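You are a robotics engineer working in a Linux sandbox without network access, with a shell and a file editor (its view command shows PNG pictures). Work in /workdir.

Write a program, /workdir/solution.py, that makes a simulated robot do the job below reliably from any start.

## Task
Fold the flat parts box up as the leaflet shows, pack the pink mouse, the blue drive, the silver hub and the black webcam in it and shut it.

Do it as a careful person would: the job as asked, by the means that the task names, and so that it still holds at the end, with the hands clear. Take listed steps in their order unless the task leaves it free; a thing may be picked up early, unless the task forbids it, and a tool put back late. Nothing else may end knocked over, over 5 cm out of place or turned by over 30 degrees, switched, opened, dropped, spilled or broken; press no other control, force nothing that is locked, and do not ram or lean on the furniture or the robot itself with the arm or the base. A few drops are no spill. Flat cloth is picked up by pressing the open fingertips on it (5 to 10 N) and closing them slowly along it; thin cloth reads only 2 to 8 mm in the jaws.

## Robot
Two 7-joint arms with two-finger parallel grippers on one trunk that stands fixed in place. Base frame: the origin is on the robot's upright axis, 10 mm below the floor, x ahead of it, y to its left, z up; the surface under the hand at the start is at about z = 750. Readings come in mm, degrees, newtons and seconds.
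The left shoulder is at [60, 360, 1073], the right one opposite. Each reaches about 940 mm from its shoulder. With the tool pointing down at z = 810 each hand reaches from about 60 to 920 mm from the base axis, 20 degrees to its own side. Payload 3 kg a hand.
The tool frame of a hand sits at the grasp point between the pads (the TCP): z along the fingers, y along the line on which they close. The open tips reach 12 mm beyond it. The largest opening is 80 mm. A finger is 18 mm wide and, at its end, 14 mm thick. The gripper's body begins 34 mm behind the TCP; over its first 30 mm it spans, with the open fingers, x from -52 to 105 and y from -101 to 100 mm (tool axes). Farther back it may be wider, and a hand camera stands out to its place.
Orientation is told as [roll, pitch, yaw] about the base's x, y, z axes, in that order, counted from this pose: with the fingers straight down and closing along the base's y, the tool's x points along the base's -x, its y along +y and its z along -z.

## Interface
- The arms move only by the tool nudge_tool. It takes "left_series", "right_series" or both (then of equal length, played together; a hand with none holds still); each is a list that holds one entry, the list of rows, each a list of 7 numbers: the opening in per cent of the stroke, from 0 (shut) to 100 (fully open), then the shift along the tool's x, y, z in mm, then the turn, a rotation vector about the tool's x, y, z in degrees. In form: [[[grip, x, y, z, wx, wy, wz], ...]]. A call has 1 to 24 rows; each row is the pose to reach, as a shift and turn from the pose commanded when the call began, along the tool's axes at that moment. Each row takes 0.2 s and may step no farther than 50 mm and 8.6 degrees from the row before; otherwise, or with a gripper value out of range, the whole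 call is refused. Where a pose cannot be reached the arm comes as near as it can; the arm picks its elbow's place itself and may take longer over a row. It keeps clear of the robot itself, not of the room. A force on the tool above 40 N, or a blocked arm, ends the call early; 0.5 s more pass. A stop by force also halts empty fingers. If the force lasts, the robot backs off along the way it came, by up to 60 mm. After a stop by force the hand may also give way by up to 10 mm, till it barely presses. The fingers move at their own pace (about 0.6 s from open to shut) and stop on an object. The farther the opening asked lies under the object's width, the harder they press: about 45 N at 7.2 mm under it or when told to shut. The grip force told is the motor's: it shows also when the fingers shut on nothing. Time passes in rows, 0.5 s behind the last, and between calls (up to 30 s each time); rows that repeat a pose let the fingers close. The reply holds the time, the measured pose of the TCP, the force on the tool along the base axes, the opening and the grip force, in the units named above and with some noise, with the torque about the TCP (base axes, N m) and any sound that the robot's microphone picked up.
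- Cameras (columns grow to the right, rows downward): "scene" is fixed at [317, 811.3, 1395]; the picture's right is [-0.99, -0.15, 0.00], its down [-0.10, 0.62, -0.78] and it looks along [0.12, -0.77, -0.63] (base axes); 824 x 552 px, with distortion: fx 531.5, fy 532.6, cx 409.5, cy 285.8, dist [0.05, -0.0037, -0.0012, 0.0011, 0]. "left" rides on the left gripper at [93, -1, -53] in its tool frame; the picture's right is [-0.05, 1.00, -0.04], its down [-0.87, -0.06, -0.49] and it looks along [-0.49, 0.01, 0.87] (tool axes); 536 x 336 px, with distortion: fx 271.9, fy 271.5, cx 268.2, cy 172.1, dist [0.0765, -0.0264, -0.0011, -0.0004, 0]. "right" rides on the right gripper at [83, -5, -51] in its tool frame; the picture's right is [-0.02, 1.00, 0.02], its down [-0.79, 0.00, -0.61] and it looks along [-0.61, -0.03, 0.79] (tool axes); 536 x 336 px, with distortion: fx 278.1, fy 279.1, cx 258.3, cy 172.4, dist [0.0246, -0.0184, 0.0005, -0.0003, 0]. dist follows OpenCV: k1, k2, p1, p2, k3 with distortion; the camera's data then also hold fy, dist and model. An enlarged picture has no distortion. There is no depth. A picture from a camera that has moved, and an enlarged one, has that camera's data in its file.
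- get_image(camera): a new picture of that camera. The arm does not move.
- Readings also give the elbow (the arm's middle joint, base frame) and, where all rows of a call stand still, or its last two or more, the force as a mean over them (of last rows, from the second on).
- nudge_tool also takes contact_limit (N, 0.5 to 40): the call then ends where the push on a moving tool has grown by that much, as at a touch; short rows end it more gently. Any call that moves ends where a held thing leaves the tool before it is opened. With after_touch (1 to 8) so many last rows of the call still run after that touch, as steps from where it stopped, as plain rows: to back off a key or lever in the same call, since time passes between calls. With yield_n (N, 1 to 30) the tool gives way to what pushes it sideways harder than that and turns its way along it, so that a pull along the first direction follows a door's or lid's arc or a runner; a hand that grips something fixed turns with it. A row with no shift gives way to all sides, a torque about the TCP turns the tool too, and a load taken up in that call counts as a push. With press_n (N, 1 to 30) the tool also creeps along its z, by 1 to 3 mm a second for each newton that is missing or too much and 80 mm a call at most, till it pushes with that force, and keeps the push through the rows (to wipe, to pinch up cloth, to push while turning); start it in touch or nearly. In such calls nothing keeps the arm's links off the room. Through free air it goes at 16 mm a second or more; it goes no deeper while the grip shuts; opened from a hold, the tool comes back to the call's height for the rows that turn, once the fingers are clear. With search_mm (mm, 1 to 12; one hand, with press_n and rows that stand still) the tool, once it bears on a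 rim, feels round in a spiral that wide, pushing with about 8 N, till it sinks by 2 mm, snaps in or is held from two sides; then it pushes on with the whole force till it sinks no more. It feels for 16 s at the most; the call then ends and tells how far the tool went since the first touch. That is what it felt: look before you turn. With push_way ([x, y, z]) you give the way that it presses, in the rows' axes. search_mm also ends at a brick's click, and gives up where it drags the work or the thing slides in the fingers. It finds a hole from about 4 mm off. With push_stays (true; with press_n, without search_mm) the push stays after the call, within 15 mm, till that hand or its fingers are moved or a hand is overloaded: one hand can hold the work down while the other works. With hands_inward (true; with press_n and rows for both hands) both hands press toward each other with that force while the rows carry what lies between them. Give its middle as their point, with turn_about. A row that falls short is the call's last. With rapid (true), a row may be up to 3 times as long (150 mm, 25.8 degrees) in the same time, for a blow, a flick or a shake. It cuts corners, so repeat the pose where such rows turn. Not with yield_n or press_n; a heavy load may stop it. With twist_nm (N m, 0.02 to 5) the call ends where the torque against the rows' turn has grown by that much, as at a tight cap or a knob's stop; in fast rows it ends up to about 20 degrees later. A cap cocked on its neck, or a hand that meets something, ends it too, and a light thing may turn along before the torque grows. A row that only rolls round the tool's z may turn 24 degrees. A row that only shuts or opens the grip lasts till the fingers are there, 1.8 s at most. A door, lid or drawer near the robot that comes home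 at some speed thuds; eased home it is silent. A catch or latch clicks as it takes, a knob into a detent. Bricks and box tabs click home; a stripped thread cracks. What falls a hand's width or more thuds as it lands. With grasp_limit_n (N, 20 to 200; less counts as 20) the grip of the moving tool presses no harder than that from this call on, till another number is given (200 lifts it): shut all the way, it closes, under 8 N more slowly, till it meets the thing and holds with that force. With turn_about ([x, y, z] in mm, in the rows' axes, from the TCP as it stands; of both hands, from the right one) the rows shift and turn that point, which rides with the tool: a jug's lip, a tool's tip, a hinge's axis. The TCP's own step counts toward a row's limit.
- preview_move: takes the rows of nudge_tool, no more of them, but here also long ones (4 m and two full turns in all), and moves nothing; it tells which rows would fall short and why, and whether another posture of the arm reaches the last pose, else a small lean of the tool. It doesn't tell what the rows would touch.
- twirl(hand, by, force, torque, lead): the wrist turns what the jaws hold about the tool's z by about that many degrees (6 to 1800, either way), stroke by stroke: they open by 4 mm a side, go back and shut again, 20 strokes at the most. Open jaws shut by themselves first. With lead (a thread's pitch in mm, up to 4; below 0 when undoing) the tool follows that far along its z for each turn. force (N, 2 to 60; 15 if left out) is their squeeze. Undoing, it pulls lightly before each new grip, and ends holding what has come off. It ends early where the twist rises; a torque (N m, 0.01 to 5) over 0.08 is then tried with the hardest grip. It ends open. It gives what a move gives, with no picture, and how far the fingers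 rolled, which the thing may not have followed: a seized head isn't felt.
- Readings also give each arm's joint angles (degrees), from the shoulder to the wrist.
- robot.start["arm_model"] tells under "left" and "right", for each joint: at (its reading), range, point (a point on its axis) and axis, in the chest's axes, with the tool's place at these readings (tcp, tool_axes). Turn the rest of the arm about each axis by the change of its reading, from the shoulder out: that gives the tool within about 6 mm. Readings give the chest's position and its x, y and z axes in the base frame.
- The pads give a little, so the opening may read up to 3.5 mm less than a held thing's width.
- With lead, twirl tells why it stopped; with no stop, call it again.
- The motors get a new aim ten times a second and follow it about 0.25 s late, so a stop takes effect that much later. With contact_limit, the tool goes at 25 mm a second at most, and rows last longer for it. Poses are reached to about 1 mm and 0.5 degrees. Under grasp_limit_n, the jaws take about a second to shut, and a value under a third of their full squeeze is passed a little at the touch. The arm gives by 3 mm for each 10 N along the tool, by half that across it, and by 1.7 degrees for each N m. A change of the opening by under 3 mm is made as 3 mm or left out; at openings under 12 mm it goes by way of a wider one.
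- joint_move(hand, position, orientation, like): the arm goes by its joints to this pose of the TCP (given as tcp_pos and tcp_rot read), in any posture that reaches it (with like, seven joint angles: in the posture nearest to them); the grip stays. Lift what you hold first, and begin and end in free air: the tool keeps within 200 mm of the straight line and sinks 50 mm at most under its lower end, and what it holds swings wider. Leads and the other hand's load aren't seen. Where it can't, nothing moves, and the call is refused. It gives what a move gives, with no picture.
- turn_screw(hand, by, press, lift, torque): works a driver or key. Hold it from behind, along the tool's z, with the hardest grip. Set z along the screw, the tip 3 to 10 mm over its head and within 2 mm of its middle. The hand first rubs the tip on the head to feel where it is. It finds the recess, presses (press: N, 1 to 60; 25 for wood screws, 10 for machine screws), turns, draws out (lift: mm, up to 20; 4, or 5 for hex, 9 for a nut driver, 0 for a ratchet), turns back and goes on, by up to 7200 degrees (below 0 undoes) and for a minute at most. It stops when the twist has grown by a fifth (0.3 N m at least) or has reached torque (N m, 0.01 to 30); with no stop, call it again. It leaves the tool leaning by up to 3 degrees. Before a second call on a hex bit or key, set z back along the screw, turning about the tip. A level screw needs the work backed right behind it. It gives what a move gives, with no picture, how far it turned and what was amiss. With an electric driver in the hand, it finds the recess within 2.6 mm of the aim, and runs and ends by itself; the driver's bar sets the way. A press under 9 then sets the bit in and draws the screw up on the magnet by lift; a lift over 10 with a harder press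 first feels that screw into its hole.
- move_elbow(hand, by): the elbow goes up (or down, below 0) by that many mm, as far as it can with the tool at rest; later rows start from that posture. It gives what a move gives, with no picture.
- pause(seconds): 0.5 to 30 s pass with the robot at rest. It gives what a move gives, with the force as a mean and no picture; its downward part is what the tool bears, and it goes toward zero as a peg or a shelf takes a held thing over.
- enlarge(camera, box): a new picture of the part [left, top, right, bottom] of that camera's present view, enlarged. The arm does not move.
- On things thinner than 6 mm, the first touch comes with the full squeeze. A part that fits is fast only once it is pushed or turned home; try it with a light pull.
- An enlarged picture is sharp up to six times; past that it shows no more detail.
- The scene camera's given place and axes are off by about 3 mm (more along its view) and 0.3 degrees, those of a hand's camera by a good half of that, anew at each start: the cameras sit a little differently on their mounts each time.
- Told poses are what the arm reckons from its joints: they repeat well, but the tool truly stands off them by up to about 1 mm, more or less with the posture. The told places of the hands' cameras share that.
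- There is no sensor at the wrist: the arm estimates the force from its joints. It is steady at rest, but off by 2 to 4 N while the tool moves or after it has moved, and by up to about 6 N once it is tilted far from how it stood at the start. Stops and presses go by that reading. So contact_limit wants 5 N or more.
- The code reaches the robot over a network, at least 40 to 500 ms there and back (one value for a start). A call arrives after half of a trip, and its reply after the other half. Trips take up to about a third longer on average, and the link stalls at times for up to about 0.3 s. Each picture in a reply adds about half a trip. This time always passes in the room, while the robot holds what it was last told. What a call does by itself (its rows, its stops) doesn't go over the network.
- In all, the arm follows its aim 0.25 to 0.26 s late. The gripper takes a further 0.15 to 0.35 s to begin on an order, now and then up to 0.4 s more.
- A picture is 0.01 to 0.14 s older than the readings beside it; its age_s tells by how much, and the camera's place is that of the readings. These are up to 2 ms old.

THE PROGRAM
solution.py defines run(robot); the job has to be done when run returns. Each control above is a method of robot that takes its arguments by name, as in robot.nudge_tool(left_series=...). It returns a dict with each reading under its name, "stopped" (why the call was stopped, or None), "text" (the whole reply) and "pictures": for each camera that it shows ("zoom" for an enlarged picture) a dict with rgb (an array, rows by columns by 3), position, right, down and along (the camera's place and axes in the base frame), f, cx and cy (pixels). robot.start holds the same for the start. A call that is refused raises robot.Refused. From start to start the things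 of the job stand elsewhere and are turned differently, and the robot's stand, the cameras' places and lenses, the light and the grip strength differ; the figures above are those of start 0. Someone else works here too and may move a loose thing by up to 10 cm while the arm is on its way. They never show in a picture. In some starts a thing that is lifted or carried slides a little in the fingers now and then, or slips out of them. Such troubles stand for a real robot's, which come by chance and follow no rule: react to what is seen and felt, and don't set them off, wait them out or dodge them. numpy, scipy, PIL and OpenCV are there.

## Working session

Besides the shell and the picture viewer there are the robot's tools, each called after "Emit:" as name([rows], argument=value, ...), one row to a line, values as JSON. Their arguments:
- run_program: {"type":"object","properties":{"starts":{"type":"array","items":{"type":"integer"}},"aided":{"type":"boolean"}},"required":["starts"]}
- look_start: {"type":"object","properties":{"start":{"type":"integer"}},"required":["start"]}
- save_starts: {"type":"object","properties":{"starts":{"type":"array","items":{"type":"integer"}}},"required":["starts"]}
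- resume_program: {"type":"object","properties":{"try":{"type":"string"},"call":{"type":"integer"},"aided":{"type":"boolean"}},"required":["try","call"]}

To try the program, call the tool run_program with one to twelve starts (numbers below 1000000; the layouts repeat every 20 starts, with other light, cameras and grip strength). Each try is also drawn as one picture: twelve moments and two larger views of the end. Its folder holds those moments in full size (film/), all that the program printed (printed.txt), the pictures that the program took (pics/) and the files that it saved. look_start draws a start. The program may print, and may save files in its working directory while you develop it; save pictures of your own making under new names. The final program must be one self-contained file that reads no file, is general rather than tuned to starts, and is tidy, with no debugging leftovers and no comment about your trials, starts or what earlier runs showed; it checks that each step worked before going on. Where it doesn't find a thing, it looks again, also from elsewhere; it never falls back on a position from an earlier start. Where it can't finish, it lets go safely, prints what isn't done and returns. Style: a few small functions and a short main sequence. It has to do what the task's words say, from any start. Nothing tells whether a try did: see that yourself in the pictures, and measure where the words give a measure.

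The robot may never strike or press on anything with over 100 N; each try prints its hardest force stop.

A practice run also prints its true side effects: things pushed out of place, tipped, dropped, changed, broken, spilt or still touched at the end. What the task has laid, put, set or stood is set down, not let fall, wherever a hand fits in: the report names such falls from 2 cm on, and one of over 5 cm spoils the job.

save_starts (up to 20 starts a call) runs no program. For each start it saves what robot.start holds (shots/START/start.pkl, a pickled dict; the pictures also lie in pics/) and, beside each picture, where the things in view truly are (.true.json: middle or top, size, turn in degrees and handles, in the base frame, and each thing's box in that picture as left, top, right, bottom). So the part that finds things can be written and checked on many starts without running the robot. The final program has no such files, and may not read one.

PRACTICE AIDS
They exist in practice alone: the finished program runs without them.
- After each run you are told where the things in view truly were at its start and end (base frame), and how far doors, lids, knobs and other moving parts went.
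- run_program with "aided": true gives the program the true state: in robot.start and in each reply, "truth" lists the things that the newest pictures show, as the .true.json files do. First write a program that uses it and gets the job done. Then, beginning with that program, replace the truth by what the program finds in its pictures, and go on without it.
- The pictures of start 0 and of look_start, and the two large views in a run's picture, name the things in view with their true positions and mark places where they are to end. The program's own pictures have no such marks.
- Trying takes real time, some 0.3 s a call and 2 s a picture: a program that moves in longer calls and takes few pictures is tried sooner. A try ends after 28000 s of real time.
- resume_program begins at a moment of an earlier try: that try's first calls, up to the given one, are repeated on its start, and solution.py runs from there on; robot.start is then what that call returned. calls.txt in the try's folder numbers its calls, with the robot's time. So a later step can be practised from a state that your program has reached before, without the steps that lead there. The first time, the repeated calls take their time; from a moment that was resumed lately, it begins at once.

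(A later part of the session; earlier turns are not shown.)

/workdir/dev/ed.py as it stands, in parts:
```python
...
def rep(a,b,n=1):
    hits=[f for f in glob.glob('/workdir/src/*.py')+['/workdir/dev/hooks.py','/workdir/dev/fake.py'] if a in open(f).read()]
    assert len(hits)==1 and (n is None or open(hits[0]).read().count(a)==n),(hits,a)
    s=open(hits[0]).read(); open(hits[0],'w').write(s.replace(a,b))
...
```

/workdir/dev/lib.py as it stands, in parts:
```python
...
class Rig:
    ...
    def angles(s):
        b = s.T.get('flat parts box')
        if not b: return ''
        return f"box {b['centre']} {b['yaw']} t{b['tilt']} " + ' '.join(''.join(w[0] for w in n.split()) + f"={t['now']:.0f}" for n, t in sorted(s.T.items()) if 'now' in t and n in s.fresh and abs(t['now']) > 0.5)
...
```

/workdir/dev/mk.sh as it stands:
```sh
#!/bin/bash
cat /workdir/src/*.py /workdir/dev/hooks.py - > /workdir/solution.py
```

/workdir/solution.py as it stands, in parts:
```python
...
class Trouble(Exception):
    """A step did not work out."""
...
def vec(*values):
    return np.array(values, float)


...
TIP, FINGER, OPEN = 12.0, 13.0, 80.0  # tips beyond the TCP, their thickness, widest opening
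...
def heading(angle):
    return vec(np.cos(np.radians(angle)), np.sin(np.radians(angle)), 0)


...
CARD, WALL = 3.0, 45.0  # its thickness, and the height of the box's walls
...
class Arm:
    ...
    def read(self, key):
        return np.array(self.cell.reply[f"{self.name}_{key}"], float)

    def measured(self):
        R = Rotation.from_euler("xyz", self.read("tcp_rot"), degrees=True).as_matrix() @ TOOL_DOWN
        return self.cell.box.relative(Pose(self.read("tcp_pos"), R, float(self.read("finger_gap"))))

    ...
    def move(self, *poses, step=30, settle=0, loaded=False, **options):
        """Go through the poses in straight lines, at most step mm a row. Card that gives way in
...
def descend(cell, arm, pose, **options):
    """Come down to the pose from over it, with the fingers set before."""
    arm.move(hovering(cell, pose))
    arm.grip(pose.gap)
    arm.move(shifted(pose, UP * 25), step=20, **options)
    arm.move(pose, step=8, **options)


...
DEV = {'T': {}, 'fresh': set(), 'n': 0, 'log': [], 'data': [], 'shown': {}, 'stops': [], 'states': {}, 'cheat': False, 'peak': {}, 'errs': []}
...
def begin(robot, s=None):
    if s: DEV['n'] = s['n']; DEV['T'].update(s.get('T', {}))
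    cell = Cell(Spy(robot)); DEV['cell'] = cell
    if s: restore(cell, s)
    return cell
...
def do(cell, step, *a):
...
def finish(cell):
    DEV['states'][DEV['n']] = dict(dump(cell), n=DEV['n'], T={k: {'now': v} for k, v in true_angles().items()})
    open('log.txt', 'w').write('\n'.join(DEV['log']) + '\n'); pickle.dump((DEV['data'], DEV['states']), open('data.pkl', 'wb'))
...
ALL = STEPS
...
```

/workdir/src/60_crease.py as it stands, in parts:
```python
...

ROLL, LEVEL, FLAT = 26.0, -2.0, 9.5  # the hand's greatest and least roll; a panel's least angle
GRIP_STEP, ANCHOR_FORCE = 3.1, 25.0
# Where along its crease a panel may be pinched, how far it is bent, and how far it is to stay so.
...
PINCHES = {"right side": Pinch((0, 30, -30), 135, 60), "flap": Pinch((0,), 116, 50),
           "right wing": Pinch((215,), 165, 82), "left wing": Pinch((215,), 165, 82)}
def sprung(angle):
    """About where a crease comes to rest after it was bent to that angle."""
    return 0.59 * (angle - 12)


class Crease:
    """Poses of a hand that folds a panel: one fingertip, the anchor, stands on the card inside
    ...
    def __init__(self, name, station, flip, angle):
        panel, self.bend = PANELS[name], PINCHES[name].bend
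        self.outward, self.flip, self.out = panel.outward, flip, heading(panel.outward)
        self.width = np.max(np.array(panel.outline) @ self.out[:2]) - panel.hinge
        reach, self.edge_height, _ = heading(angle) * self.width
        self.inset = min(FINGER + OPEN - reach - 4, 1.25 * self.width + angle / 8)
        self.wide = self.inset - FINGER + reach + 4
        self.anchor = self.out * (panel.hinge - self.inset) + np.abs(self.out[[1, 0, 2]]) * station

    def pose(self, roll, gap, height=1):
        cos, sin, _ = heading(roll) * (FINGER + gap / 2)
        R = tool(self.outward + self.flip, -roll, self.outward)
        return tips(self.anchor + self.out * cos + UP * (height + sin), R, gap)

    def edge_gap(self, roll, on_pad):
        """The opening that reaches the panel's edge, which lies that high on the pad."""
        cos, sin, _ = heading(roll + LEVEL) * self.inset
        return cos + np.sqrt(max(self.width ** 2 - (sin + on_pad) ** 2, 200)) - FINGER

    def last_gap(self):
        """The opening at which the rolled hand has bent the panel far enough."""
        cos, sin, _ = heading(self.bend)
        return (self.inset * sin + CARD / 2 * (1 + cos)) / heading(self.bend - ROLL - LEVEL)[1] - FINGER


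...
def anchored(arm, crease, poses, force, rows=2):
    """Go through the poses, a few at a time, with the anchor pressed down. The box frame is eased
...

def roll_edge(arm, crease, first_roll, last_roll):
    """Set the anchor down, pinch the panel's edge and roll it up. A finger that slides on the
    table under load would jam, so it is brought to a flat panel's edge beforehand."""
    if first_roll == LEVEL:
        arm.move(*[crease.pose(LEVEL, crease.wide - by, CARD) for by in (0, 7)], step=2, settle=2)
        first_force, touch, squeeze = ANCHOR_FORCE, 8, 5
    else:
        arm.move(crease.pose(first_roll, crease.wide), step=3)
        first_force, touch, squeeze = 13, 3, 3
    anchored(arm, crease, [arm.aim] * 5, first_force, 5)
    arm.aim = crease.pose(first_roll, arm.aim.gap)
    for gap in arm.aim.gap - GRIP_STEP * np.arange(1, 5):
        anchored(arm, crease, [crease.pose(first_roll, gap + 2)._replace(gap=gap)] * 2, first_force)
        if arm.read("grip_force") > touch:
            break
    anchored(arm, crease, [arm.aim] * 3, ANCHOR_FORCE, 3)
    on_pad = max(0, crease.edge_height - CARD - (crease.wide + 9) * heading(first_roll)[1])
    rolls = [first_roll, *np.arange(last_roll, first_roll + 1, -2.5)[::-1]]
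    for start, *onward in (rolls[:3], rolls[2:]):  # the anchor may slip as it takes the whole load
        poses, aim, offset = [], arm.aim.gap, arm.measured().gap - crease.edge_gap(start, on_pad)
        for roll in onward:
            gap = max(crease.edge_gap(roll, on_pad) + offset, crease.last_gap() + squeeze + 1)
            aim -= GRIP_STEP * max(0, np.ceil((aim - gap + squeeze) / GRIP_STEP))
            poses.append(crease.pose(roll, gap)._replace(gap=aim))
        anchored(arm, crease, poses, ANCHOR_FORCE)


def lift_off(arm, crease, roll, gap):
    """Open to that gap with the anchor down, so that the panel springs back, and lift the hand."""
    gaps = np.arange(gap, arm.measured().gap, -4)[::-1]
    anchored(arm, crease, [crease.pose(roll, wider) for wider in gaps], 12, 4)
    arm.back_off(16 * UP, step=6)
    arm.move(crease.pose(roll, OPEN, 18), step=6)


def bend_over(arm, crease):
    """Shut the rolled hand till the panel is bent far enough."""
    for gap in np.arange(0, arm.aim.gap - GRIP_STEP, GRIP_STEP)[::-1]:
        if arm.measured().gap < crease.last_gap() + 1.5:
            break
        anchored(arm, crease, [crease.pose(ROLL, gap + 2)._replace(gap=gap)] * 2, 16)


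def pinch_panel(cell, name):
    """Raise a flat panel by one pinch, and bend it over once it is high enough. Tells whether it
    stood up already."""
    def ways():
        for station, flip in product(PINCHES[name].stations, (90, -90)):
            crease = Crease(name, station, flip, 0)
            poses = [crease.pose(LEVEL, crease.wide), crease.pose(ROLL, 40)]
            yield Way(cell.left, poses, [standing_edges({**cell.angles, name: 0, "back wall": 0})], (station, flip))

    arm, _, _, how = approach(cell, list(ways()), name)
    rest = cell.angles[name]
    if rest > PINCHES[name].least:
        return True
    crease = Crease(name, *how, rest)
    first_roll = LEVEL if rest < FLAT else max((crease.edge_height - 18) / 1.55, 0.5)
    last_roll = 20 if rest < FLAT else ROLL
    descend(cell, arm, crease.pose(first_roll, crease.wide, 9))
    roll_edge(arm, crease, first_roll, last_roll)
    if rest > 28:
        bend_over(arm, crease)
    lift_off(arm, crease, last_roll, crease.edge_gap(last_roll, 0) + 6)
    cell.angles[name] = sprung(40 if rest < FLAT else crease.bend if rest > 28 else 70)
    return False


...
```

```bash
cd /workdir && cat dev/ed.py && python3 - <<'E'
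import sys; sys.path.insert(0,'dev')
p='src/60_crease.py'
s=open(p).read()
a=s.index('def roll_edge'); b=s.index('def lift_off')
s=s[:a]+'''def roll_edge(arm, crease):
    """Set the anchor down, pinch the panel's edge and roll it up. Tells how far the hand rolled.
    A finger that slides under load may jam, so it is brought to a low panel's edge beforehand."""
    roll, force, pinch = crease.first_roll, *((22, 6) if crease.low else (BEND_FORCE, 3))
    arm.move(*[crease.pose(roll, crease.wide - by, CARD) for by in (0, 7 * crease.low)], step=2, settle=2)
    anchored(arm, crease, [arm.aim] * 5, force, 5)
    arm.aim = crease.pose(roll, arm.aim.gap)
    for gap in arm.aim.gap - GRIP_STEP * np.arange(1, 5):
        if arm.read("grip_force") < pinch:
            anchored(arm, crease, [crease.pose(roll, gap + 2)._replace(gap=gap)] * 2, force)
    while roll < ROLL and (arm.read("grip_force") > 2 or not crease.low):
        poses, aim, offset = [], arm.aim.gap, arm.measured().gap - crease.edge_gap(roll)
        for roll in np.minimum(roll + vec(2.5, 5), ROLL):
            gap = max(crease.edge_gap(roll) + offset, crease.last_gap() + 3)
            aim -= GRIP_STEP * max(0, np.ceil((aim - gap + pinch / GRIP_SPRING) / GRIP_STEP))
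            poses.append(crease.pose(roll, gap)._replace(gap=aim))
        anchored(arm, crease, poses, force)
    return roll


'''+s[b:]
s=s.replace('''ROLL, LEVEL, FLAT = 26.0, -2.0, 9.5  # the hand's greatest and least roll; a panel's least angle
GRIP_STEP, ANCHOR_FORCE = 3.1, 25.0''','''ROLL, LEVEL = 27.5, -2.0  # the hand's greatest and least roll
GRIP_STEP, GRIP_SPRING, BEND_FORCE = 3.1, 3.0, 15.0''')
s=s.replace('''        reach, self.edge_height, _ = heading(angle) * self.width
        self.inset = min(FINGER + OPEN - reach - 4, 1.25 * self.width + angle / 8)
        self.wide = self.inset - FINGER + reach + 4
''','''        reach, height, _ = heading(angle) * self.width
        self.low = angle < 15  # then it is only raised, by friction and with the anchor nearby
        self.inset = 22 if self.low else min(FINGER + OPEN - reach - 4, 50)
        self.wide = self.inset - FINGER + reach + 4
        self.first_roll = LEVEL if angle < 9.5 else max((height - 18) / 1.55, 0.5)
        self.on_pad = max(0, height - CARD - (self.wide + 9) * heading(self.first_roll)[1])
''')
s=s.replace('''    def edge_gap(self, roll, on_pad):
        """The opening that reaches the panel's edge, which lies that high on the pad."""''','''    def edge_gap(self, roll):
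        """The opening that reaches the panel's edge."""''').replace('(sin + on_pad)','(sin + self.on_pad)')
s=s.replace('''def lift_off(arm, crease, roll, gap):
    """Open to that gap with the anchor down, so that the panel springs back, and lift the hand."""
    gaps = np.arange(gap, arm.measured().gap, -4)[::-1]''','''def lift_off(arm, crease, roll):
    """Open with the anchor down, so that the panel springs back, and lift the hand."""
    gaps = np.arange(min(crease.edge_gap(roll) + 9, OPEN), arm.measured().gap, -4)[::-1]''')
s=s.replace('gap=gap)] * 2, 16)','gap=gap)] * 2, BEND_FORCE)')
a=s.index('    first_roll = LEVEL if rest < FLAT')
s=s[:a]+'''    descend(cell, arm, crease.pose(crease.first_roll, crease.wide, 9))
    roll = roll_edge(arm, crease)
    if not crease.low:
        bend_over(arm, crease)
    lift_off(arm, crease, roll)
    cell.angles[name] = sprung(45 if crease.low else crease.bend)
    return False


def crease_panel(cell, name):
    if not any(pinch_panel(cell, name) for _ in range(5)):
        raise Trouble(f"the {name} does not stay up")


'''
s=s.replace('''            crease = Crease(name, station, flip, 0)
            poses = [crease.pose(LEVEL, crease.wide), crease.pose(ROLL, 40)]''','''            low, high = (Crease(name, station, flip, angle) for angle in (0, 30))
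            poses = [low.pose(LEVEL, low.wide), high.pose(ROLL, 40)]''')
open(p,'w').write(s)
E
cat > /tmp/exp2.py <<'E'
PINCHES['left side'] = PINCHES['right side']
def run(robot):
    cell = begin(robot)
    for s in ALL[:2]: do(cell, *s)
    for name in ('right side', 'left side', 'right wing', 'left wing', 'flap'):
        DEV['stops'].append('')
        try: do(cell, crease_panel, name)
        except Trouble: pass
    finish(cell)
E
dev/mk.sh < /tmp/exp2.py; python3 -m pyflakes solution.py 2>/dev/null | head; python3 -c "import solution"; sed -n '/^def pinch_panel/,$p' src/60_crease.py
```

```text
import glob,sys
def rep(a,b,n=1):
    hits=[f for f in glob.glob('/workdir/src/*.py')+['/workdir/dev/hooks.py','/workdir/dev/fake.py'] if a in open(f).read()]
    assert len(hits)==1 and (n is None or open(hits[0]).read().count(a)==n),(hits,a)
    s=open(hits[0]).read(); open(hits[0],'w').write(s.replace(a,b))
def redef(name,text):
    """Replace a top-level def/class."""
    import re
    for f in glob.glob('/workdir/src/*.py'):
        s=open(f).read(); m=re.search(r'^(def|class) %s\b.*?(?=\n\n\n|\n*\Z)'%name,s,re.S|re.M)
        if m:
            s=s[:m.start()]+text.strip('\n')+s[m.end():] if text.strip() else s[:m.start()]+s[m.end():].lstrip('\n')
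            open(f,'w').write(s); return
    raise KeyError(name)
def pinch_panel(cell, name):
    """Raise a flat panel by one pinch, and bend it over once it is high enough. Tells whether it
    stood up already."""
    def ways():
        for station, flip in product(PINCHES[name].stations, (90, -90)):
            low, high = (Crease(name, station, flip, angle) for angle in (0, 30))
            poses = [low.pose(LEVEL, low.wide), high.pose(ROLL, 40)]
            yield Way(cell.left, poses, [standing_edges({**cell.angles, name: 0, "back wall": 0})], (station, flip))

    arm, _, _, how = approach(cell, list(ways()), name)
    rest = cell.angles[name]
    if rest > PINCHES[name].least:
        return True
    crease = Crease(name, *how, rest)
    descend(cell, arm, crease.pose(crease.first_roll, crease.wide, 9))
    roll = roll_edge(arm, crease)
    if not crease.low:
        bend_over(arm, crease)
    lift_off(arm, crease, roll)
    cell.angles[name] = sprung(45 if crease.low else crease.bend)
    return False


def crease_panel(cell, name):
    if not any(pinch_panel(cell, name) for _ in range(5)):
        raise Trouble(f"the {name} does not stay up")
```

```bash
cd /workdir && python3 - <<'E'
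import sys; sys.path.insert(0,'dev')
from ed import *
rep('OPEN - reach - 4, 50)','OPEN - reach - 7, 50)')
rep('FINGER + reach + 4','FINGER + reach + 7')
rep('(self.wide + 9)','(self.inset + reach)')
rep('for by in (0, 7 * crease.low)]','for by in (0, 10)]')
rep("so it is brought to a low panel's edge beforehand","so it is brought to the edge beforehand")
E
dev/mk.sh < /tmp/exp2.py
```

```text
(no output)
```

Emit:
run_program(starts=[48,62,72,60,64,75], aided=false)

```text
start 48: the program ran to its end; ended at 803 s after 570 calls; force stops 4, the hardest at 42 N; side effects: none; picture: runs/117_start48/film.png
truly, at the start (base frame, mm): flat parts box middle [523.0, 68.0, 740.0], turned -2.0 degrees; pink mouse middle [435.0, -171.0, 755.0], turned -10.0 degrees; flat parts box inside top [523.0, 70.0, 741.0], turned -2.0 degrees; blue drive middle [351.0, -318.0, 747.0], turned -82.0 degrees; silver hub middle [607.0, -319.0, 747.0], turned 142.0 degrees; black webcam middle [309.0, -136.0, 752.0], turned -48.0 degrees; box leaflet middle [819.0, 76.0, 871.0], turned -94.0 degrees; flat parts box right back ear middle [650.0, 167.0, 740.0], turned to 0.0 degrees (shut 90.0, open 0.0); flat parts box right side middle [647.0, 64.0, 740.0], turned to 0.0 degrees (shut 90.0, open 0.0); flat parts box back wall middle [527.0, 172.0, 740.0], turned to -0.0 degrees (shut 90.0, open 0.0); flat parts box right lid wing middle [644.0, 270.0, 740.0], turned to 0.0 degrees (shut 90.0, open 0.0); flat parts box right front ear middle [643.0, -43.0, 740.0], turned to -0.0 degrees (shut 90.0, open 0.0); flat parts box lid middle [530.0, 271.0, 740.0], turned to 0.0 degrees (shut 90.0, open 0.0); flat parts box front wall middle [519.0, -36.0, 740.0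], turned to -0.0 degrees (shut 90.0, open 0.0); flat parts box wall top middle [518.0, -62.0, 740.0], turned to -0.0 degrees (shut 90.0, open 0.0); flat parts box inner wall middle [517.0, -87.0, 740.0], turned to 0.0 degrees (shut 90.0, open 0.0)
truly, at the end (base frame, mm): flat parts box middle [401.0, 74.0, 740.0], turned 0.0 degrees; pink mouse middle [435.0, -171.0, 755.0], turned -10.0 degrees; blue drive middle [351.0, -318.0, 747.0], turned -82.0 degrees; silver hub middle [607.0, -319.0, 747.0], turned 142.0 degrees; black webcam middle [309.0, -136.0, 752.0], turned -48.0 degrees; flat parts box lid flap middle [401.0, 372.0, 740.0], turned to 0.1 degrees (shut 90.0, open 0.0); flat parts box lid middle [401.0, 277.0, 740.0], turned to 0.0 degrees (shut 90.0, open 0.0); flat parts box right lid wing middle [501.0, 281.0, 757.0], turned to 78.3 degrees (shut 90.0, open 0.0); flat parts box left lid wing middle [287.0, 280.0, 740.0], turned to 0.2 degrees (shut 90.0, open 0.0); flat parts box back wall middle [401.0, 178.0, 740.0], turned to -0.0 degrees (shut 90.0, open 0.0); flat parts box left back ear middle [292.0, 178.0, 761.0], turned to 0.0 degrees (shut 90.0, open 0.0); flat parts box right back ear middle [513.0, 178.0, 760.0], turned to 0.0 degrees (shut 90.0, open 0.0); flat parts box left side middle [292.0, 74.0, 761.0], turned to 69.0 degrees (shut 90.0, open 0.0); flat parts box right side middle [514.0, 74.0, 760.0], turned to 61.6 degrees (shut 90.0, open 0.0); flat parts box front wall middle [401.0, -30.0, 740.0], turned to 0.0 degrees (shut 90.0, open 0.0); flat parts box left front ear middle [292.0, -33.0, 761.0], turned to 0.1 degrees (shut 90.0, open 0.0)
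truly, parts that move: flat parts box right back ear turns from 90 (shut) to 0 (open) degrees: 0 at the start, 0 to 0 on the way, 0 at the end; flat parts box right side turns from 90 (shut) to 0 (open) degrees: 0 at the start, 0 to 117.9 on the way, 61.6 at the end; flat parts box back wall turns from 90 (shut) to 0 (open) degrees: -0 at the start, -0.1 to 0.1 on the way, -0 at the end; flat parts box right lid wing turns from 90 (shut) to 0 (open) degrees: 0 at the start, 0 to 144.5 on the way, 78.3 at the end; flat parts box right front ear turns from 90 (shut) to 0 (open) degrees: -0 at the start, -0 to -0 on the way, -0 at the end; flat parts box lid turns from 90 (shut) to 0 (open) degrees: 0 at the start, 0 to 0.1 on the way, 0 at the end; flat parts box front wall turns from 90 (shut) to 0 (open) degrees: -0 at the start, -0 to 0.4 on the way, 0 at the end; flat parts box wall top turns from 90 (shut) to 0 (open) degrees: -0 at the start, -0 to -0 on the way, -0 at the end
@38 crease_panel rs ers-3,rs-0,rs3,rs15,rs35!,rs35,rs35!,rs36,rs37!,rs37,rs38!,rs37,rs61  #119 bend_over 42 N  R #139 roll_edge 40 N  R #159 roll_edge 40 N  R 
@226 crease_panel ls els-6,ls-4,ls9,ls11,ls19,ls27!,ls26,ls68  #281 roll_edge 40 N  R 
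@376 crease_panel rw erw-3,rw-0,rw-2,rw-1,rw-1,rw-2,rw-1,rw16,rw66  R(the right wing does not stay up) R(the left arm does not reach) #549 roll_edge left hand out of reach, approached as fa R(the left arm does not reach) R(no hand finds room) FAIL no hand finds room
@552 crease_panel lw   R(no hand finds room) R(no hand finds room) R(no hand finds room) R(no hand finds room) FAIL no hand finds room
@552 crease_panel f ef-1  R(the left arm has no clear way) R(the left arm has no clear way) R(the left arm has no clear way) R(the left arm has no clear way) FAIL the left arm has no clear way

start 62: the program ran to its end; ended at 1586 s after 872 calls; force stops 1, the hardest at 40 N; side effects: sp box on the floor; picture: runs/117_start62/film.png
truly, at the start (base frame, mm): flat parts box middle [616.0, 100.0, 738.0], turned 21.0 degrees; pink mouse middle [461.0, -157.0, 752.0], turned -139.0 degrees; flat parts box inside top [616.0, 102.0, 740.0], turned 21.0 degrees; blue drive middle [570.0, -201.0, 745.0], turned -138.0 degrees; silver hub middle [607.0, -281.0, 745.0], turned -22.0 degrees; black webcam middle [425.0, -291.0, 750.0], turned -49.0 degrees; flat parts box back wall middle [580.0, 198.0, 738.0], turned to -0.0 degrees (shut 90.0, open 0.0); flat parts box front wall middle [653.0, 2.0, 738.0], turned to -0.0 degrees (shut 90.0, open 0.0); flat parts box right side middle [733.0, 144.0, 738.0], turned to 0.0 degrees (shut 90.0, open 0.0); flat parts box left side middle [500.0, 56.0, 738.0], turned to 0.0 degrees (shut 90.0, open 0.0); flat parts box wall top middle [662.0, -22.0, 738.0], turned to -0.0 degrees (shut 90.0, open 0.0); flat parts box right back ear middle [696.0, 241.0, 738.0], turned to 0.0 degrees (shut 90.0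, open 0.0); flat parts box right front ear middle [770.0, 44.0, 738.0], turned to -0.0 degrees (shut 90.0, open 0.0); flat parts box inner wall middle [671.0, -46.0, 738.0], turned to 0.0 degrees (shut 90.0, open 0.0); flat parts box left back ear middle [464.0, 153.0, 738.0], turned to 0.0 degrees (shut 90.0, open 0.0); flat parts box left front ear middle [538.0, -44.0, 738.0], turned to -0.0 degrees (shut 90.0, open 0.0)
truly, at the end (base frame, mm): pink mouse middle [461.0, -157.0, 752.0], turned -139.0 degrees; blue drive middle [570.0, -201.0, 745.0], turned -138.0 degrees; silver hub middle [607.0, -281.0, 745.0], turned -22.0 degrees; black webcam middle [425.0, -291.0, 750.0], turned -49.0 degrees
truly, parts that move: flat parts box back wall turns from 90 (shut) to 0 (open) degrees: -0 at the start, -2.5 to 0.1 on the way, -2.5 at the end; flat parts box front wall turns from 90 (shut) to 0 (open) degrees: -0 at the start, -0.5 to 0.1 on the way, -0.5 at the end; flat parts box right side turns from 90 (shut) to 0 (open) degrees: 0 at the start, 0 to 109.7 on the way, 60.5 at the end; flat parts box left side turns from 90 (shut) to 0 (open) degrees: 0 at the start, 0 to 116.5 on the way, 62.8 at the end; flat parts box wall top turns from 90 (shut) to 0 (open) degrees: -0 at the start, -0.1 to -0 on the way, -0.1 at the end; flat parts box right back ear turns from 90 (shut) to 0 (open) degrees: 0 at the start, 0 to 0.1 on the way, 0 at the end; flat parts box right front ear turns from 90 (shut) to 0 (open) degrees: -0 at the start, -1 to -0 on the way, -1 at the end; flat parts box inner wall turns from 90 (shut) to 0 (open) degrees: 0 at the start, 0 to 0 on the way, -0 at the end
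@26 crease_panel rs ers-2,rs2,rs17,rs26!,rs27,rs62  
@145 crease_panel ls els-1,ls-2,ls4,ls19,ls29,ls59!,ls59,ls65  #157 roll_edge 40 N  R R(the left side does not stay up) 
@292 crease_panel rw erw2,rw1,rw3,rw1,rw1,rw1,rw3,rw3,rw1,rw2,rw3,rw1,rw3,rw3,rw0,rw2,rw1,rw3,rw4,rw20  R(the right wing does not stay up) R(the right wing does not stay up) R(the right wing does not stay up) R(the right wing does not stay up) FAIL the right wing does not stay up
@676 crease_panel lw elw-2  R(the box is nowhere to be seen) R(the box is nowhere to be seen) R(the box is nowhere to be seen) R(the box is nowhere to be seen) FAIL the box is nowhere to be seen
@784 crease_panel f   R(the box is nowhere to be seen) R(the box is nowhere to be seen) R(the box is nowhere to be seen) R(the box is nowhere to be seen) FAIL the box is nowhere to be seen

start 72: the program ran to its end; ended at 201 s after 130 calls; force stops 0; side effects: none; picture: runs/117_start72/film.png
truly, at the start (base frame, mm): flat parts box middle [391.0, 219.0, 740.0], turned 3.0 degrees; pink mouse middle [449.0, -101.0, 755.0], turned -125.0 degrees; flat parts box inside top [391.0, 221.0, 741.0], turned 3.0 degrees; blue drive middle [458.0, -7.0, 747.0], turned -22.0 degrees; silver hub middle [618.0, -48.0, 747.0], turned -4.0 degrees; black webcam middle [589.0, 109.0, 752.0], turned 20.0 degrees; flat parts box right lid wing middle [495.0, 430.0, 740.0], turned to 0.0 degrees (shut 90.0, open 0.0); flat parts box right back ear middle [510.0, 328.0, 740.0], turned to 0.0 degrees (shut 90.0, open 0.0); box leaflet middle [767.0, 303.0, 871.0], turned -76.0 degrees; flat parts box lid middle [381.0, 422.0, 740.0], turned to 0.0 degrees (shut 90.0, open 0.0); flat parts box lid flap middle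 [377.0, 516.0, 740.0], turned to 0.0 degrees (shut 90.0, open 0.0); flat parts box back wall middle [386.0, 323.0, 740.0], turned to -0.0 degrees (shut 90.0, open 0.0); flat parts box right side middle [515.0, 225.0, 740.0], turned to 0.0 degrees (shut 90.0, open 0.0); flat parts box left lid wing middle [267.0, 420.0, 740.0], turned to 0.0 degrees (shut 90.0, open 0.0)
truly, at the end (base frame, mm): flat parts box middle [377.0, 217.0, 740.0], turned 2.0 degrees; pink mouse middle [449.0, -101.0, 755.0], turned -125.0 degrees; blue drive middle [458.0, -7.0, 747.0], turned -22.0 degrees; silver hub middle [618.0, -48.0, 747.0], turned -4.0 degrees; flat parts box lid flap middle [366.0, 515.0, 740.0], turned to 1.1 degrees (shut 90.0, open 0.0); flat parts box lid middle [369.0, 421.0, 740.0], turned to 0.0 degrees (shut 90.0, open 0.0); flat parts box left lid wing middle [255.0, 419.0, 740.0], turned to 0.1 degrees (shut 90.0, open 0.0); flat parts box right lid wing middle [483.0, 428.0, 740.0], turned to 0.1 degrees (shut 90.0, open 0.0); flat parts box back wall middle [373.0, 322.0, 740.0], turned to -0.0 degrees (shut 90.0, open 0.0); flat parts box right back ear middle [483.0, 325.0, 760.0], turned to 0.0 degrees (shut 90.0, open 0.0); flat parts box left back ear middle [249.0, 316.0, 740.0], turned to 0.0 degrees (shut 90.0, open 0.0); flat parts box right side middle [487.0, 222.0, 761.0], turned to 65.9 degrees (shut 90.0, open 0.0); flat parts box left side middle [253.0, 213.0, 740.0], turned to 0.0 degrees (shut 90.0, open 0.0); flat parts box front wall middle [381.0, 113.0, 740.0], turned to 0.0 degrees (shut 90.0, open 0.0); flat parts box left front ear middle [257.0, 106.0, 740.0], turned to 0.0 degrees (shut 90.0, open 0.0)
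truly, parts that move: flat parts box right lid wing turns from 90 (shut) to 0 (open) degrees: 0 at the start, 0 to 0.1 on the way, 0.1 at the end; flat parts box right back ear turns from 90 (shut) to 0 (open) degrees: 0 at the start, 0 to 0 on the way, 0 at the end; flat parts box lid turns from 90 (shut) to 0 (open) degrees: 0 at the start, 0 to 0 on the way, 0 at the end; flat parts box lid flap turns from 90 (shut) to 0 (open) degrees: 0 at the start, 0 to 16.4 on the way, 1.1 at the end; flat parts box back wall turns from 90 (shut) to 0 (open) degrees: -0 at the start, -0.1 to -0 on the way, -0 at the end; flat parts box right side turns from 90 (shut) to 0 (open) degrees: 0 at the start, 0 to 120.9 on the way, 65.9 at the end; flat parts box left lid wing turns from 90 (shut) to 0 (open) degrees: 0 at the start, 0 to 0.1 on the way, 0.1 at the end; flat parts box left back ear turns from 90 (shut) to 0 (open) degrees: 0 at the start, 0 to 0 on the way, 0 at the end
@28 crease_panel rs ers-1,rs8,rs18,rs65  
@110 crease_panel ls   R(no hand finds room) R(no hand finds room) R(no hand finds room) R(no hand finds room) FAIL no hand finds room
@110 crease_panel rw   R(no hand finds room) R(no hand finds room) R(no hand finds room) R(no hand finds room) FAIL no hand finds room
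@110 crease_panel lw   R(no hand finds room) R(no hand finds room) R(no hand finds room) R(no hand finds room) FAIL no hand finds room
@110 crease_panel f ef-2  R(the left arm has no clear way) R(the left arm has no clear way) R(the left arm has no clear way) R(the left arm has no clear way) FAIL the left arm has no clear way

start 60: the program ran to its end; ended at 228 s after 157 calls; force stops 0; side effects: none; picture: runs/117_start60/film.png
truly, at the start (base frame, mm): flat parts box middle [424.0, 130.0, 751.0], turned -9.0 degrees; pink mouse middle [537.0, -290.0, 766.0], turned 94.0 degrees; flat parts box inside top [424.0, 132.0, 753.0], turned -9.0 degrees; blue drive middle [433.0, -289.0, 758.0], turned -172.0 degrees; silver hub middle [449.0, -140.0, 758.0], turned -151.0 degrees; black webcam middle [539.0, -172.0, 763.0], turned -101.0 degrees; flat parts box right back ear middle [563.0, 213.0, 751.0], turned to 0.0 degrees (shut 90.0, open 0.0); flat parts box right side middle [547.0, 111.0, 751.0], turned to 0.0 degrees (shut 90.0, open 0.0); flat parts box right lid wing middle [569.0, 316.0, 751.0], turned to 0.0 degrees (shut 90.0, open 0.0); box leaflet middle [754.0, 41.0, 882.0], turned -108.0 degrees; flat parts box back wall middle [440.0, 233.0, 751.0], turned to -0.0 degrees (shut 90.0, open 0.0); flat parts box inner wall middle [400.0, -23.0, 751.0], turned to 0.0 degrees (shut 90.0, open 0.0); flat parts box lid middle [456.0, 331.0, 751.0], turned to 0.0 degrees (shut 90.0, open 0.0); flat parts box wall top middle [404.0, 2.0, 751.0], turned to -0.0 degrees (shut 90.0, open 0.0); flat parts box right front ear middle [530.0, 5.0, 751.0], turned to -0.0 degrees (shut 90.0, open 0.0); flat parts box front wall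 middle [408.0, 27.0, 751.0], turned to -0.0 degrees (shut 90.0, open 0.0)
truly, at the end (base frame, mm): flat parts box middle [363.0, 138.0, 751.0], turned -9.0 degrees; pink mouse middle [537.0, -290.0, 766.0], turned 94.0 degrees; flat parts box inside top [363.0, 140.0, 753.0], turned -9.0 degrees; blue drive middle [433.0, -289.0, 758.0], turned -172.0 degrees; black webcam middle [539.0, -172.0, 763.0], turned -101.0 degrees; flat parts box lid flap middle [411.0, 432.0, 752.0], turned to 1.6 degrees (shut 90.0, open 0.0); flat parts box lid middle [395.0, 339.0, 751.0], turned to 0.0 degrees (shut 90.0, open 0.0); flat parts box right lid wing middle [509.0, 323.0, 751.0], turned to 0.1 degrees (shut 90.0, open 0.0); flat parts box left lid wing middle [283.0, 360.0, 751.0], turned to 0.1 degrees (shut 90.0, open 0.0); flat parts box back wall middle [380.0, 241.0, 751.0], turned to -0.0 degrees (shut 90.0, open 0.0); flat parts box right back ear middle [500.0, 221.0, 761.0], turned to 0.0 degrees (shut 90.0, open 0.0); flat parts box left back ear middle [257.0, 260.0, 751.0], turned to 0.2 degrees (shut 90.0, open 0.0); flat parts box right side middle [483.0, 118.0, 761.0], turned to 25.8 degrees (shut 90.0, open 0.0); flat parts box left side middle [240.0, 158.0, 751.0], turned to 0.1 degrees (shut 90.0, open 0.0); flat parts box front wall middle [346.0, 35.0, 751.0], turned to 0.0 degrees (shut 90.0, open 0.0); flat parts box left front ear middle [224.0, 52.0, 751.0], turned to 0.1 degrees (shut 90.0, open 0.0)
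truly, parts that move: flat parts box right back ear turns from 90 (shut) to 0 (open) degrees: 0 at the start, 0 to 0 on the way, 0 at the end; flat parts box right side turns from 90 (shut) to 0 (open) degrees: 0 at the start, 0 to 63.4 on the way, 25.8 at the end; flat parts box right lid wing turns from 90 (shut) to 0 (open) degrees: 0 at the start, 0 to 0.1 on the way, 0.1 at the end; flat parts box back wall turns from 90 (shut) to 0 (open) degrees: -0 at the start, -0.1 to 0.1 on the way, -0 at the end; flat parts box inner wall turns from 90 (shut) to 0 (open) degrees: 0 at the start, 0 to 0 on the way, -0 at the end; flat parts box lid turns from 90 (shut) to 0 (open) degrees: 0 at the start, -0.1 to 0 on the way, 0 at the end; flat parts box wall top turns from 90 (shut) to 0 (open) degrees: -0 at the start, -0 to -0 on the way, -0 at the end; flat parts box right front ear turns from 90 (shut) to 0 (open) degrees: -0 at the start, -0 to -0 on the way, 0 at the end
@28 crease_panel rs ers-2,rs1,rs14,rs22,rs156  
@133 crease_panel ls els-5!  R(no hand finds room) R(no hand finds room) R(no hand finds room) R(no hand finds room) FAIL no hand finds room
@137 crease_panel rw   R(no hand finds room) R(no hand finds room) R(no hand finds room) R(no hand finds room) FAIL no hand finds room
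@137 crease_panel lw   R(no hand finds room) R(no hand finds room) R(no hand finds room) R(no hand finds room) FAIL no hand finds room
@137 crease_panel f ef-2  R(the left arm has no clear way) R(the left arm has no clear way) R(the left arm has no clear way) R(the left arm has no clear way) FAIL the left arm has no clear way

start 64: the program ran to its end; ended at 820 s after 576 calls; force stops 2, the hardest at 40 N; side effects: none; picture: runs/117_start64/film.png
truly, at the start (base frame, mm): flat parts box middle [688.0, 201.0, 740.0], turned -8.0 degrees; pink mouse middle [567.0, -206.0, 755.0], turned 26.0 degrees; flat parts box inside top [688.0, 202.0, 742.0], turned -8.0 degrees; blue drive middle [813.0, -132.0, 747.0], turned 157.0 degrees; silver hub middle [558.0, -102.0, 748.0], turned -19.0 degrees; black webcam middle [678.0, -19.0, 751.0], turned -13.0 degrees; flat parts box left side middle [565.0, 218.0, 740.0], turned to 0.0 degrees (shut 90.0, open 0.0); flat parts box left back ear middle [580.0, 321.0, 740.0], turned to 0.0 degrees (shut 90.0, open 0.0); flat parts box back wall middle [703.0, 304.0, 740.0], turned to -0.0 degrees (shut 90.0, open 0.0); flat parts box left front ear middle [550.0, 112.0, 740.0], turned to -0.0 degrees (shut 90.0, open 0.0); flat parts box left lid wing middle [604.0, 421.0, 740.0], turned to 0.0 degrees (shut 90.0, open 0.0); flat parts box front wall middle [673.0, 97.0, 740.0], turned to -0.0 degrees (shut 90.0, open 0.0); flat parts box wall top middle [669.0, 72.0, 740.0], turned to -0.0 degrees (shut 90.0, open 0.0); flat parts box lid middle [717.0, 402.0, 740.0], turned to 0.0 degrees (shut 90.0, open 0.0); flat parts box inner wall middle [666.0, 47.0, 740.0], turned to 0.0 degrees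 (shut 90.0, open 0.0); flat parts box right side middle [811.0, 183.0, 740.0], turned to 0.0 degrees (shut 90.0, open 0.0)
truly, at the end (base frame, mm): flat parts box middle [672.0, 189.0, 740.0], turned -4.0 degrees; pink mouse middle [567.0, -206.0, 755.0], turned 26.0 degrees; flat parts box inside top [672.0, 190.0, 742.0], turned -4.0 degrees; blue drive middle [813.0, -132.0, 747.0], turned 157.0 degrees; silver hub middle [558.0, -102.0, 748.0], turned -19.0 degrees; black webcam middle [678.0, -19.0, 751.0], turned -13.0 degrees; flat parts box lid flap middle [693.0, 477.0, 755.0], turned to 56.8 degrees (shut 90.0, open 0.0); flat parts box lid middle [687.0, 391.0, 740.0], turned to 0.0 degrees (shut 90.0, open 0.0); flat parts box right lid wing middle [784.0, 387.0, 757.0], turned to 90.1 degrees (shut 90.0, open 0.0); flat parts box left lid wing middle [590.0, 401.0, 757.0], turned to 87.7 degrees (shut 90.0, open 0.0); flat parts box back wall middle [680.0, 293.0, 740.0], turned to -0.0 degrees (shut 90.0, open 0.0); flat parts box right back ear middle [790.0, 284.0, 761.0], turned to 0.0 degrees (shut 90.0, open 0.0); flat parts box left back ear middle [568.0, 300.0, 760.0], turned to 0.2 degrees (shut 90.0, open 0.0); flat parts box right side middle [783.0, 181.0, 761.0], turned to 65.3 degrees (shut 90.0, open 0.0); flat parts box left side middle [560.0, 197.0, 760.0], turned to 61.9 degrees (shut 90.0, open 0.0); box leaflet middle [994.0, 211.0, 871.0], turned -113.0 degrees
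truly, parts that move: flat parts box left side turns from 90 (shut) to 0 (open) degrees: 0 at the start, -0.1 to 113.2 on the way, 61.9 at the end; flat parts box left back ear turns from 90 (shut) to 0 (open) degrees: 0 at the start, 0 to 0.2 on the way, 0.2 at the end; flat parts box back wall turns from 90 (shut) to 0 (open) degrees: -0 at the start, -0.1 to 0.1 on the way, -0 at the end; flat parts box left front ear turns from 90 (shut) to 0 (open) degrees: -0 at the start, -0 to 0.2 on the way, 0.2 at the end; flat parts box left lid wing turns from 90 (shut) to 0 (open) degrees: 0 at the start, 0 to 151.2 on the way, 87.7 at the end; flat parts box front wall turns from 90 (shut) to 0 (open) degrees: -0 at the start, -0 to 0.1 on the way, 0 at the end; flat parts box wall top turns from 90 (shut) to 0 (open) degrees: -0 at the start, -0 to -0 on the way, -0 at the end; flat parts box lid turns from 90 (shut) to 0 (open) degrees: 0 at the start, -0.1 to 0.1 on the way, 0 at the end
@35 crease_panel rs ers-2,rs6,rs19,rs26!,rs24,rs66  
@150 crease_panel ls els-2,ls15,ls23,ls33!,ls33,ls25!,ls25,ls64  #208 roll_edge 40 N  R #245 lift_off 40 N  R 
@284 crease_panel rw erw4,rw3,rw5,rw9,rw18,rw80,rw86  R(the right wing does not stay up) 
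@426 crease_panel lw elw-3,lw13,lw24,lw90  
@506 crease_panel f ef-0,f6,f19,f57

start 75: the program ran to its end; ended at 538 s after 287 calls; force stops 3, the hardest at 40 N; side effects: none; picture: runs/117_start75/film.png
truly, at the start (base frame, mm): flat parts box middle [583.0, 200.0, 748.0], turned 56.0 degrees; pink mouse middle [664.0, -153.0, 760.0], turned 27.0 degrees; flat parts box inside top [581.0, 201.0, 749.0], turned 56.0 degrees; blue drive middle [748.0, -90.0, 755.0], turned -114.0 degrees; silver hub middle [642.0, -46.0, 756.0], turned 67.0 degrees; black webcam middle [508.0, -176.0, 759.0], turned 42.0 degrees; flat parts box right side middle [653.0, 302.0, 748.0], turned to -0.0 degrees (shut 90.0, open 0.0); flat parts box front wall middle [669.0, 141.0, 748.0], turned to -0.0 degrees (shut 90.0, open 0.0); flat parts box right front ear middle [741.0, 242.0, 748.0], turned to -0.0 degrees (shut 90.0, open 0.0); flat parts box right back ear middle [567.0, 361.0, 748.0], turned to 0.0 degrees (shut 90.0, open 0.0); flat parts box back wall middle [497.0, 259.0, 748.0], turned to -0.0 degrees (shut 90.0, open 0.0); flat parts box wall top middle [690.0, 126.0, 748.0], turned to -0.0 degrees (shut 90.0, open 0.0); flat parts box inner wall middle [711.0, 112.0, 748.0], turned to 0.0 degrees (shut 90.0, open 0.0); flat parts box left side middle [513.0, 97.0, 748.0], turned to 0.0 degrees (shut 90.0, open 0.0); box leaflet middle [904.0, 196.0, 879.0], turned -86.0 degrees; flat parts box left front ear middle [601.0, 37.0, 748.0], turned to 0.0 degrees (shut 90.0, open 0.0)
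truly, at the end (base frame, mm): flat parts box middle [290.0, 200.0, 71.0], turned 168.0 degrees; pink mouse middle [665.0, -153.0, 760.0], turned 27.0 degrees; flat parts box inside top [290.0, 202.0, 69.0], turned 168.0 degrees; blue drive middle [748.0, -90.0, 755.0], turned -114.0 degrees; silver hub middle [631.0, -77.0, 756.0], turned 77.0 degrees; black webcam middle [508.0, -176.0, 759.0], turned 42.0 degrees
truly, parts that move: flat parts box right side turns from 90 (shut) to 0 (open) degrees: -0 at the start, -0 to 118 on the way, 78 at the end; flat parts box front wall turns from 90 (shut) to 0 (open) degrees: -0 at the start, -0 to 0.3 on the way, 0.1 at the end; flat parts box right front ear turns from 90 (shut) to 0 (open) degrees: -0 at the start, -0 to -0 on the way, -0 at the end; flat parts box right back ear turns from 90 (shut) to 0 (open) degrees: 0 at the start, -0.1 to 6.5 on the way, 6.5 at the end; flat parts box back wall turns from 90 (shut) to 0 (open) degrees: -0 at the start, -2.8 to 3.2 on the way, 3.2 at the end; flat parts box wall top turns from 90 (shut) to 0 (open) degrees: -0 at the start, -0 to -0 on the way, 0 at the end; flat parts box inner wall turns from 90 (shut) to 0 (open) degrees: 0 at the start, 0 to 0 on the way, 0 at the end; flat parts box left side turns from 90 (shut) to 0 (open) degrees: 0 at the start, 0 to 122.3 on the way, 66 at the end
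@28 crease_panel rs ers-1,rs13,rs24,rs30!,rs32,rs68  #92 bend_over 40 N  R 
@131 crease_panel ls els-3,ls-1,ls8,ls20,ls69  #142 roll_edge 40 N  R 
@223 crease_panel rw erw-1  #242 lift_off 40 N  R R(ound no way there; nothing moved) R(the box is nowhere to be seen) R(the box is nowhere to be seen) FAIL the box is nowhere to be seen
@287 crease_panel lw   R(no hand finds room) R(no hand finds room) R(no hand finds room) R(no hand finds room) FAIL no hand finds room
@287 crease_panel f   R(no hand finds room) R(no hand finds room) R(no hand finds room) R(no hand finds room) FAIL no hand finds room
```

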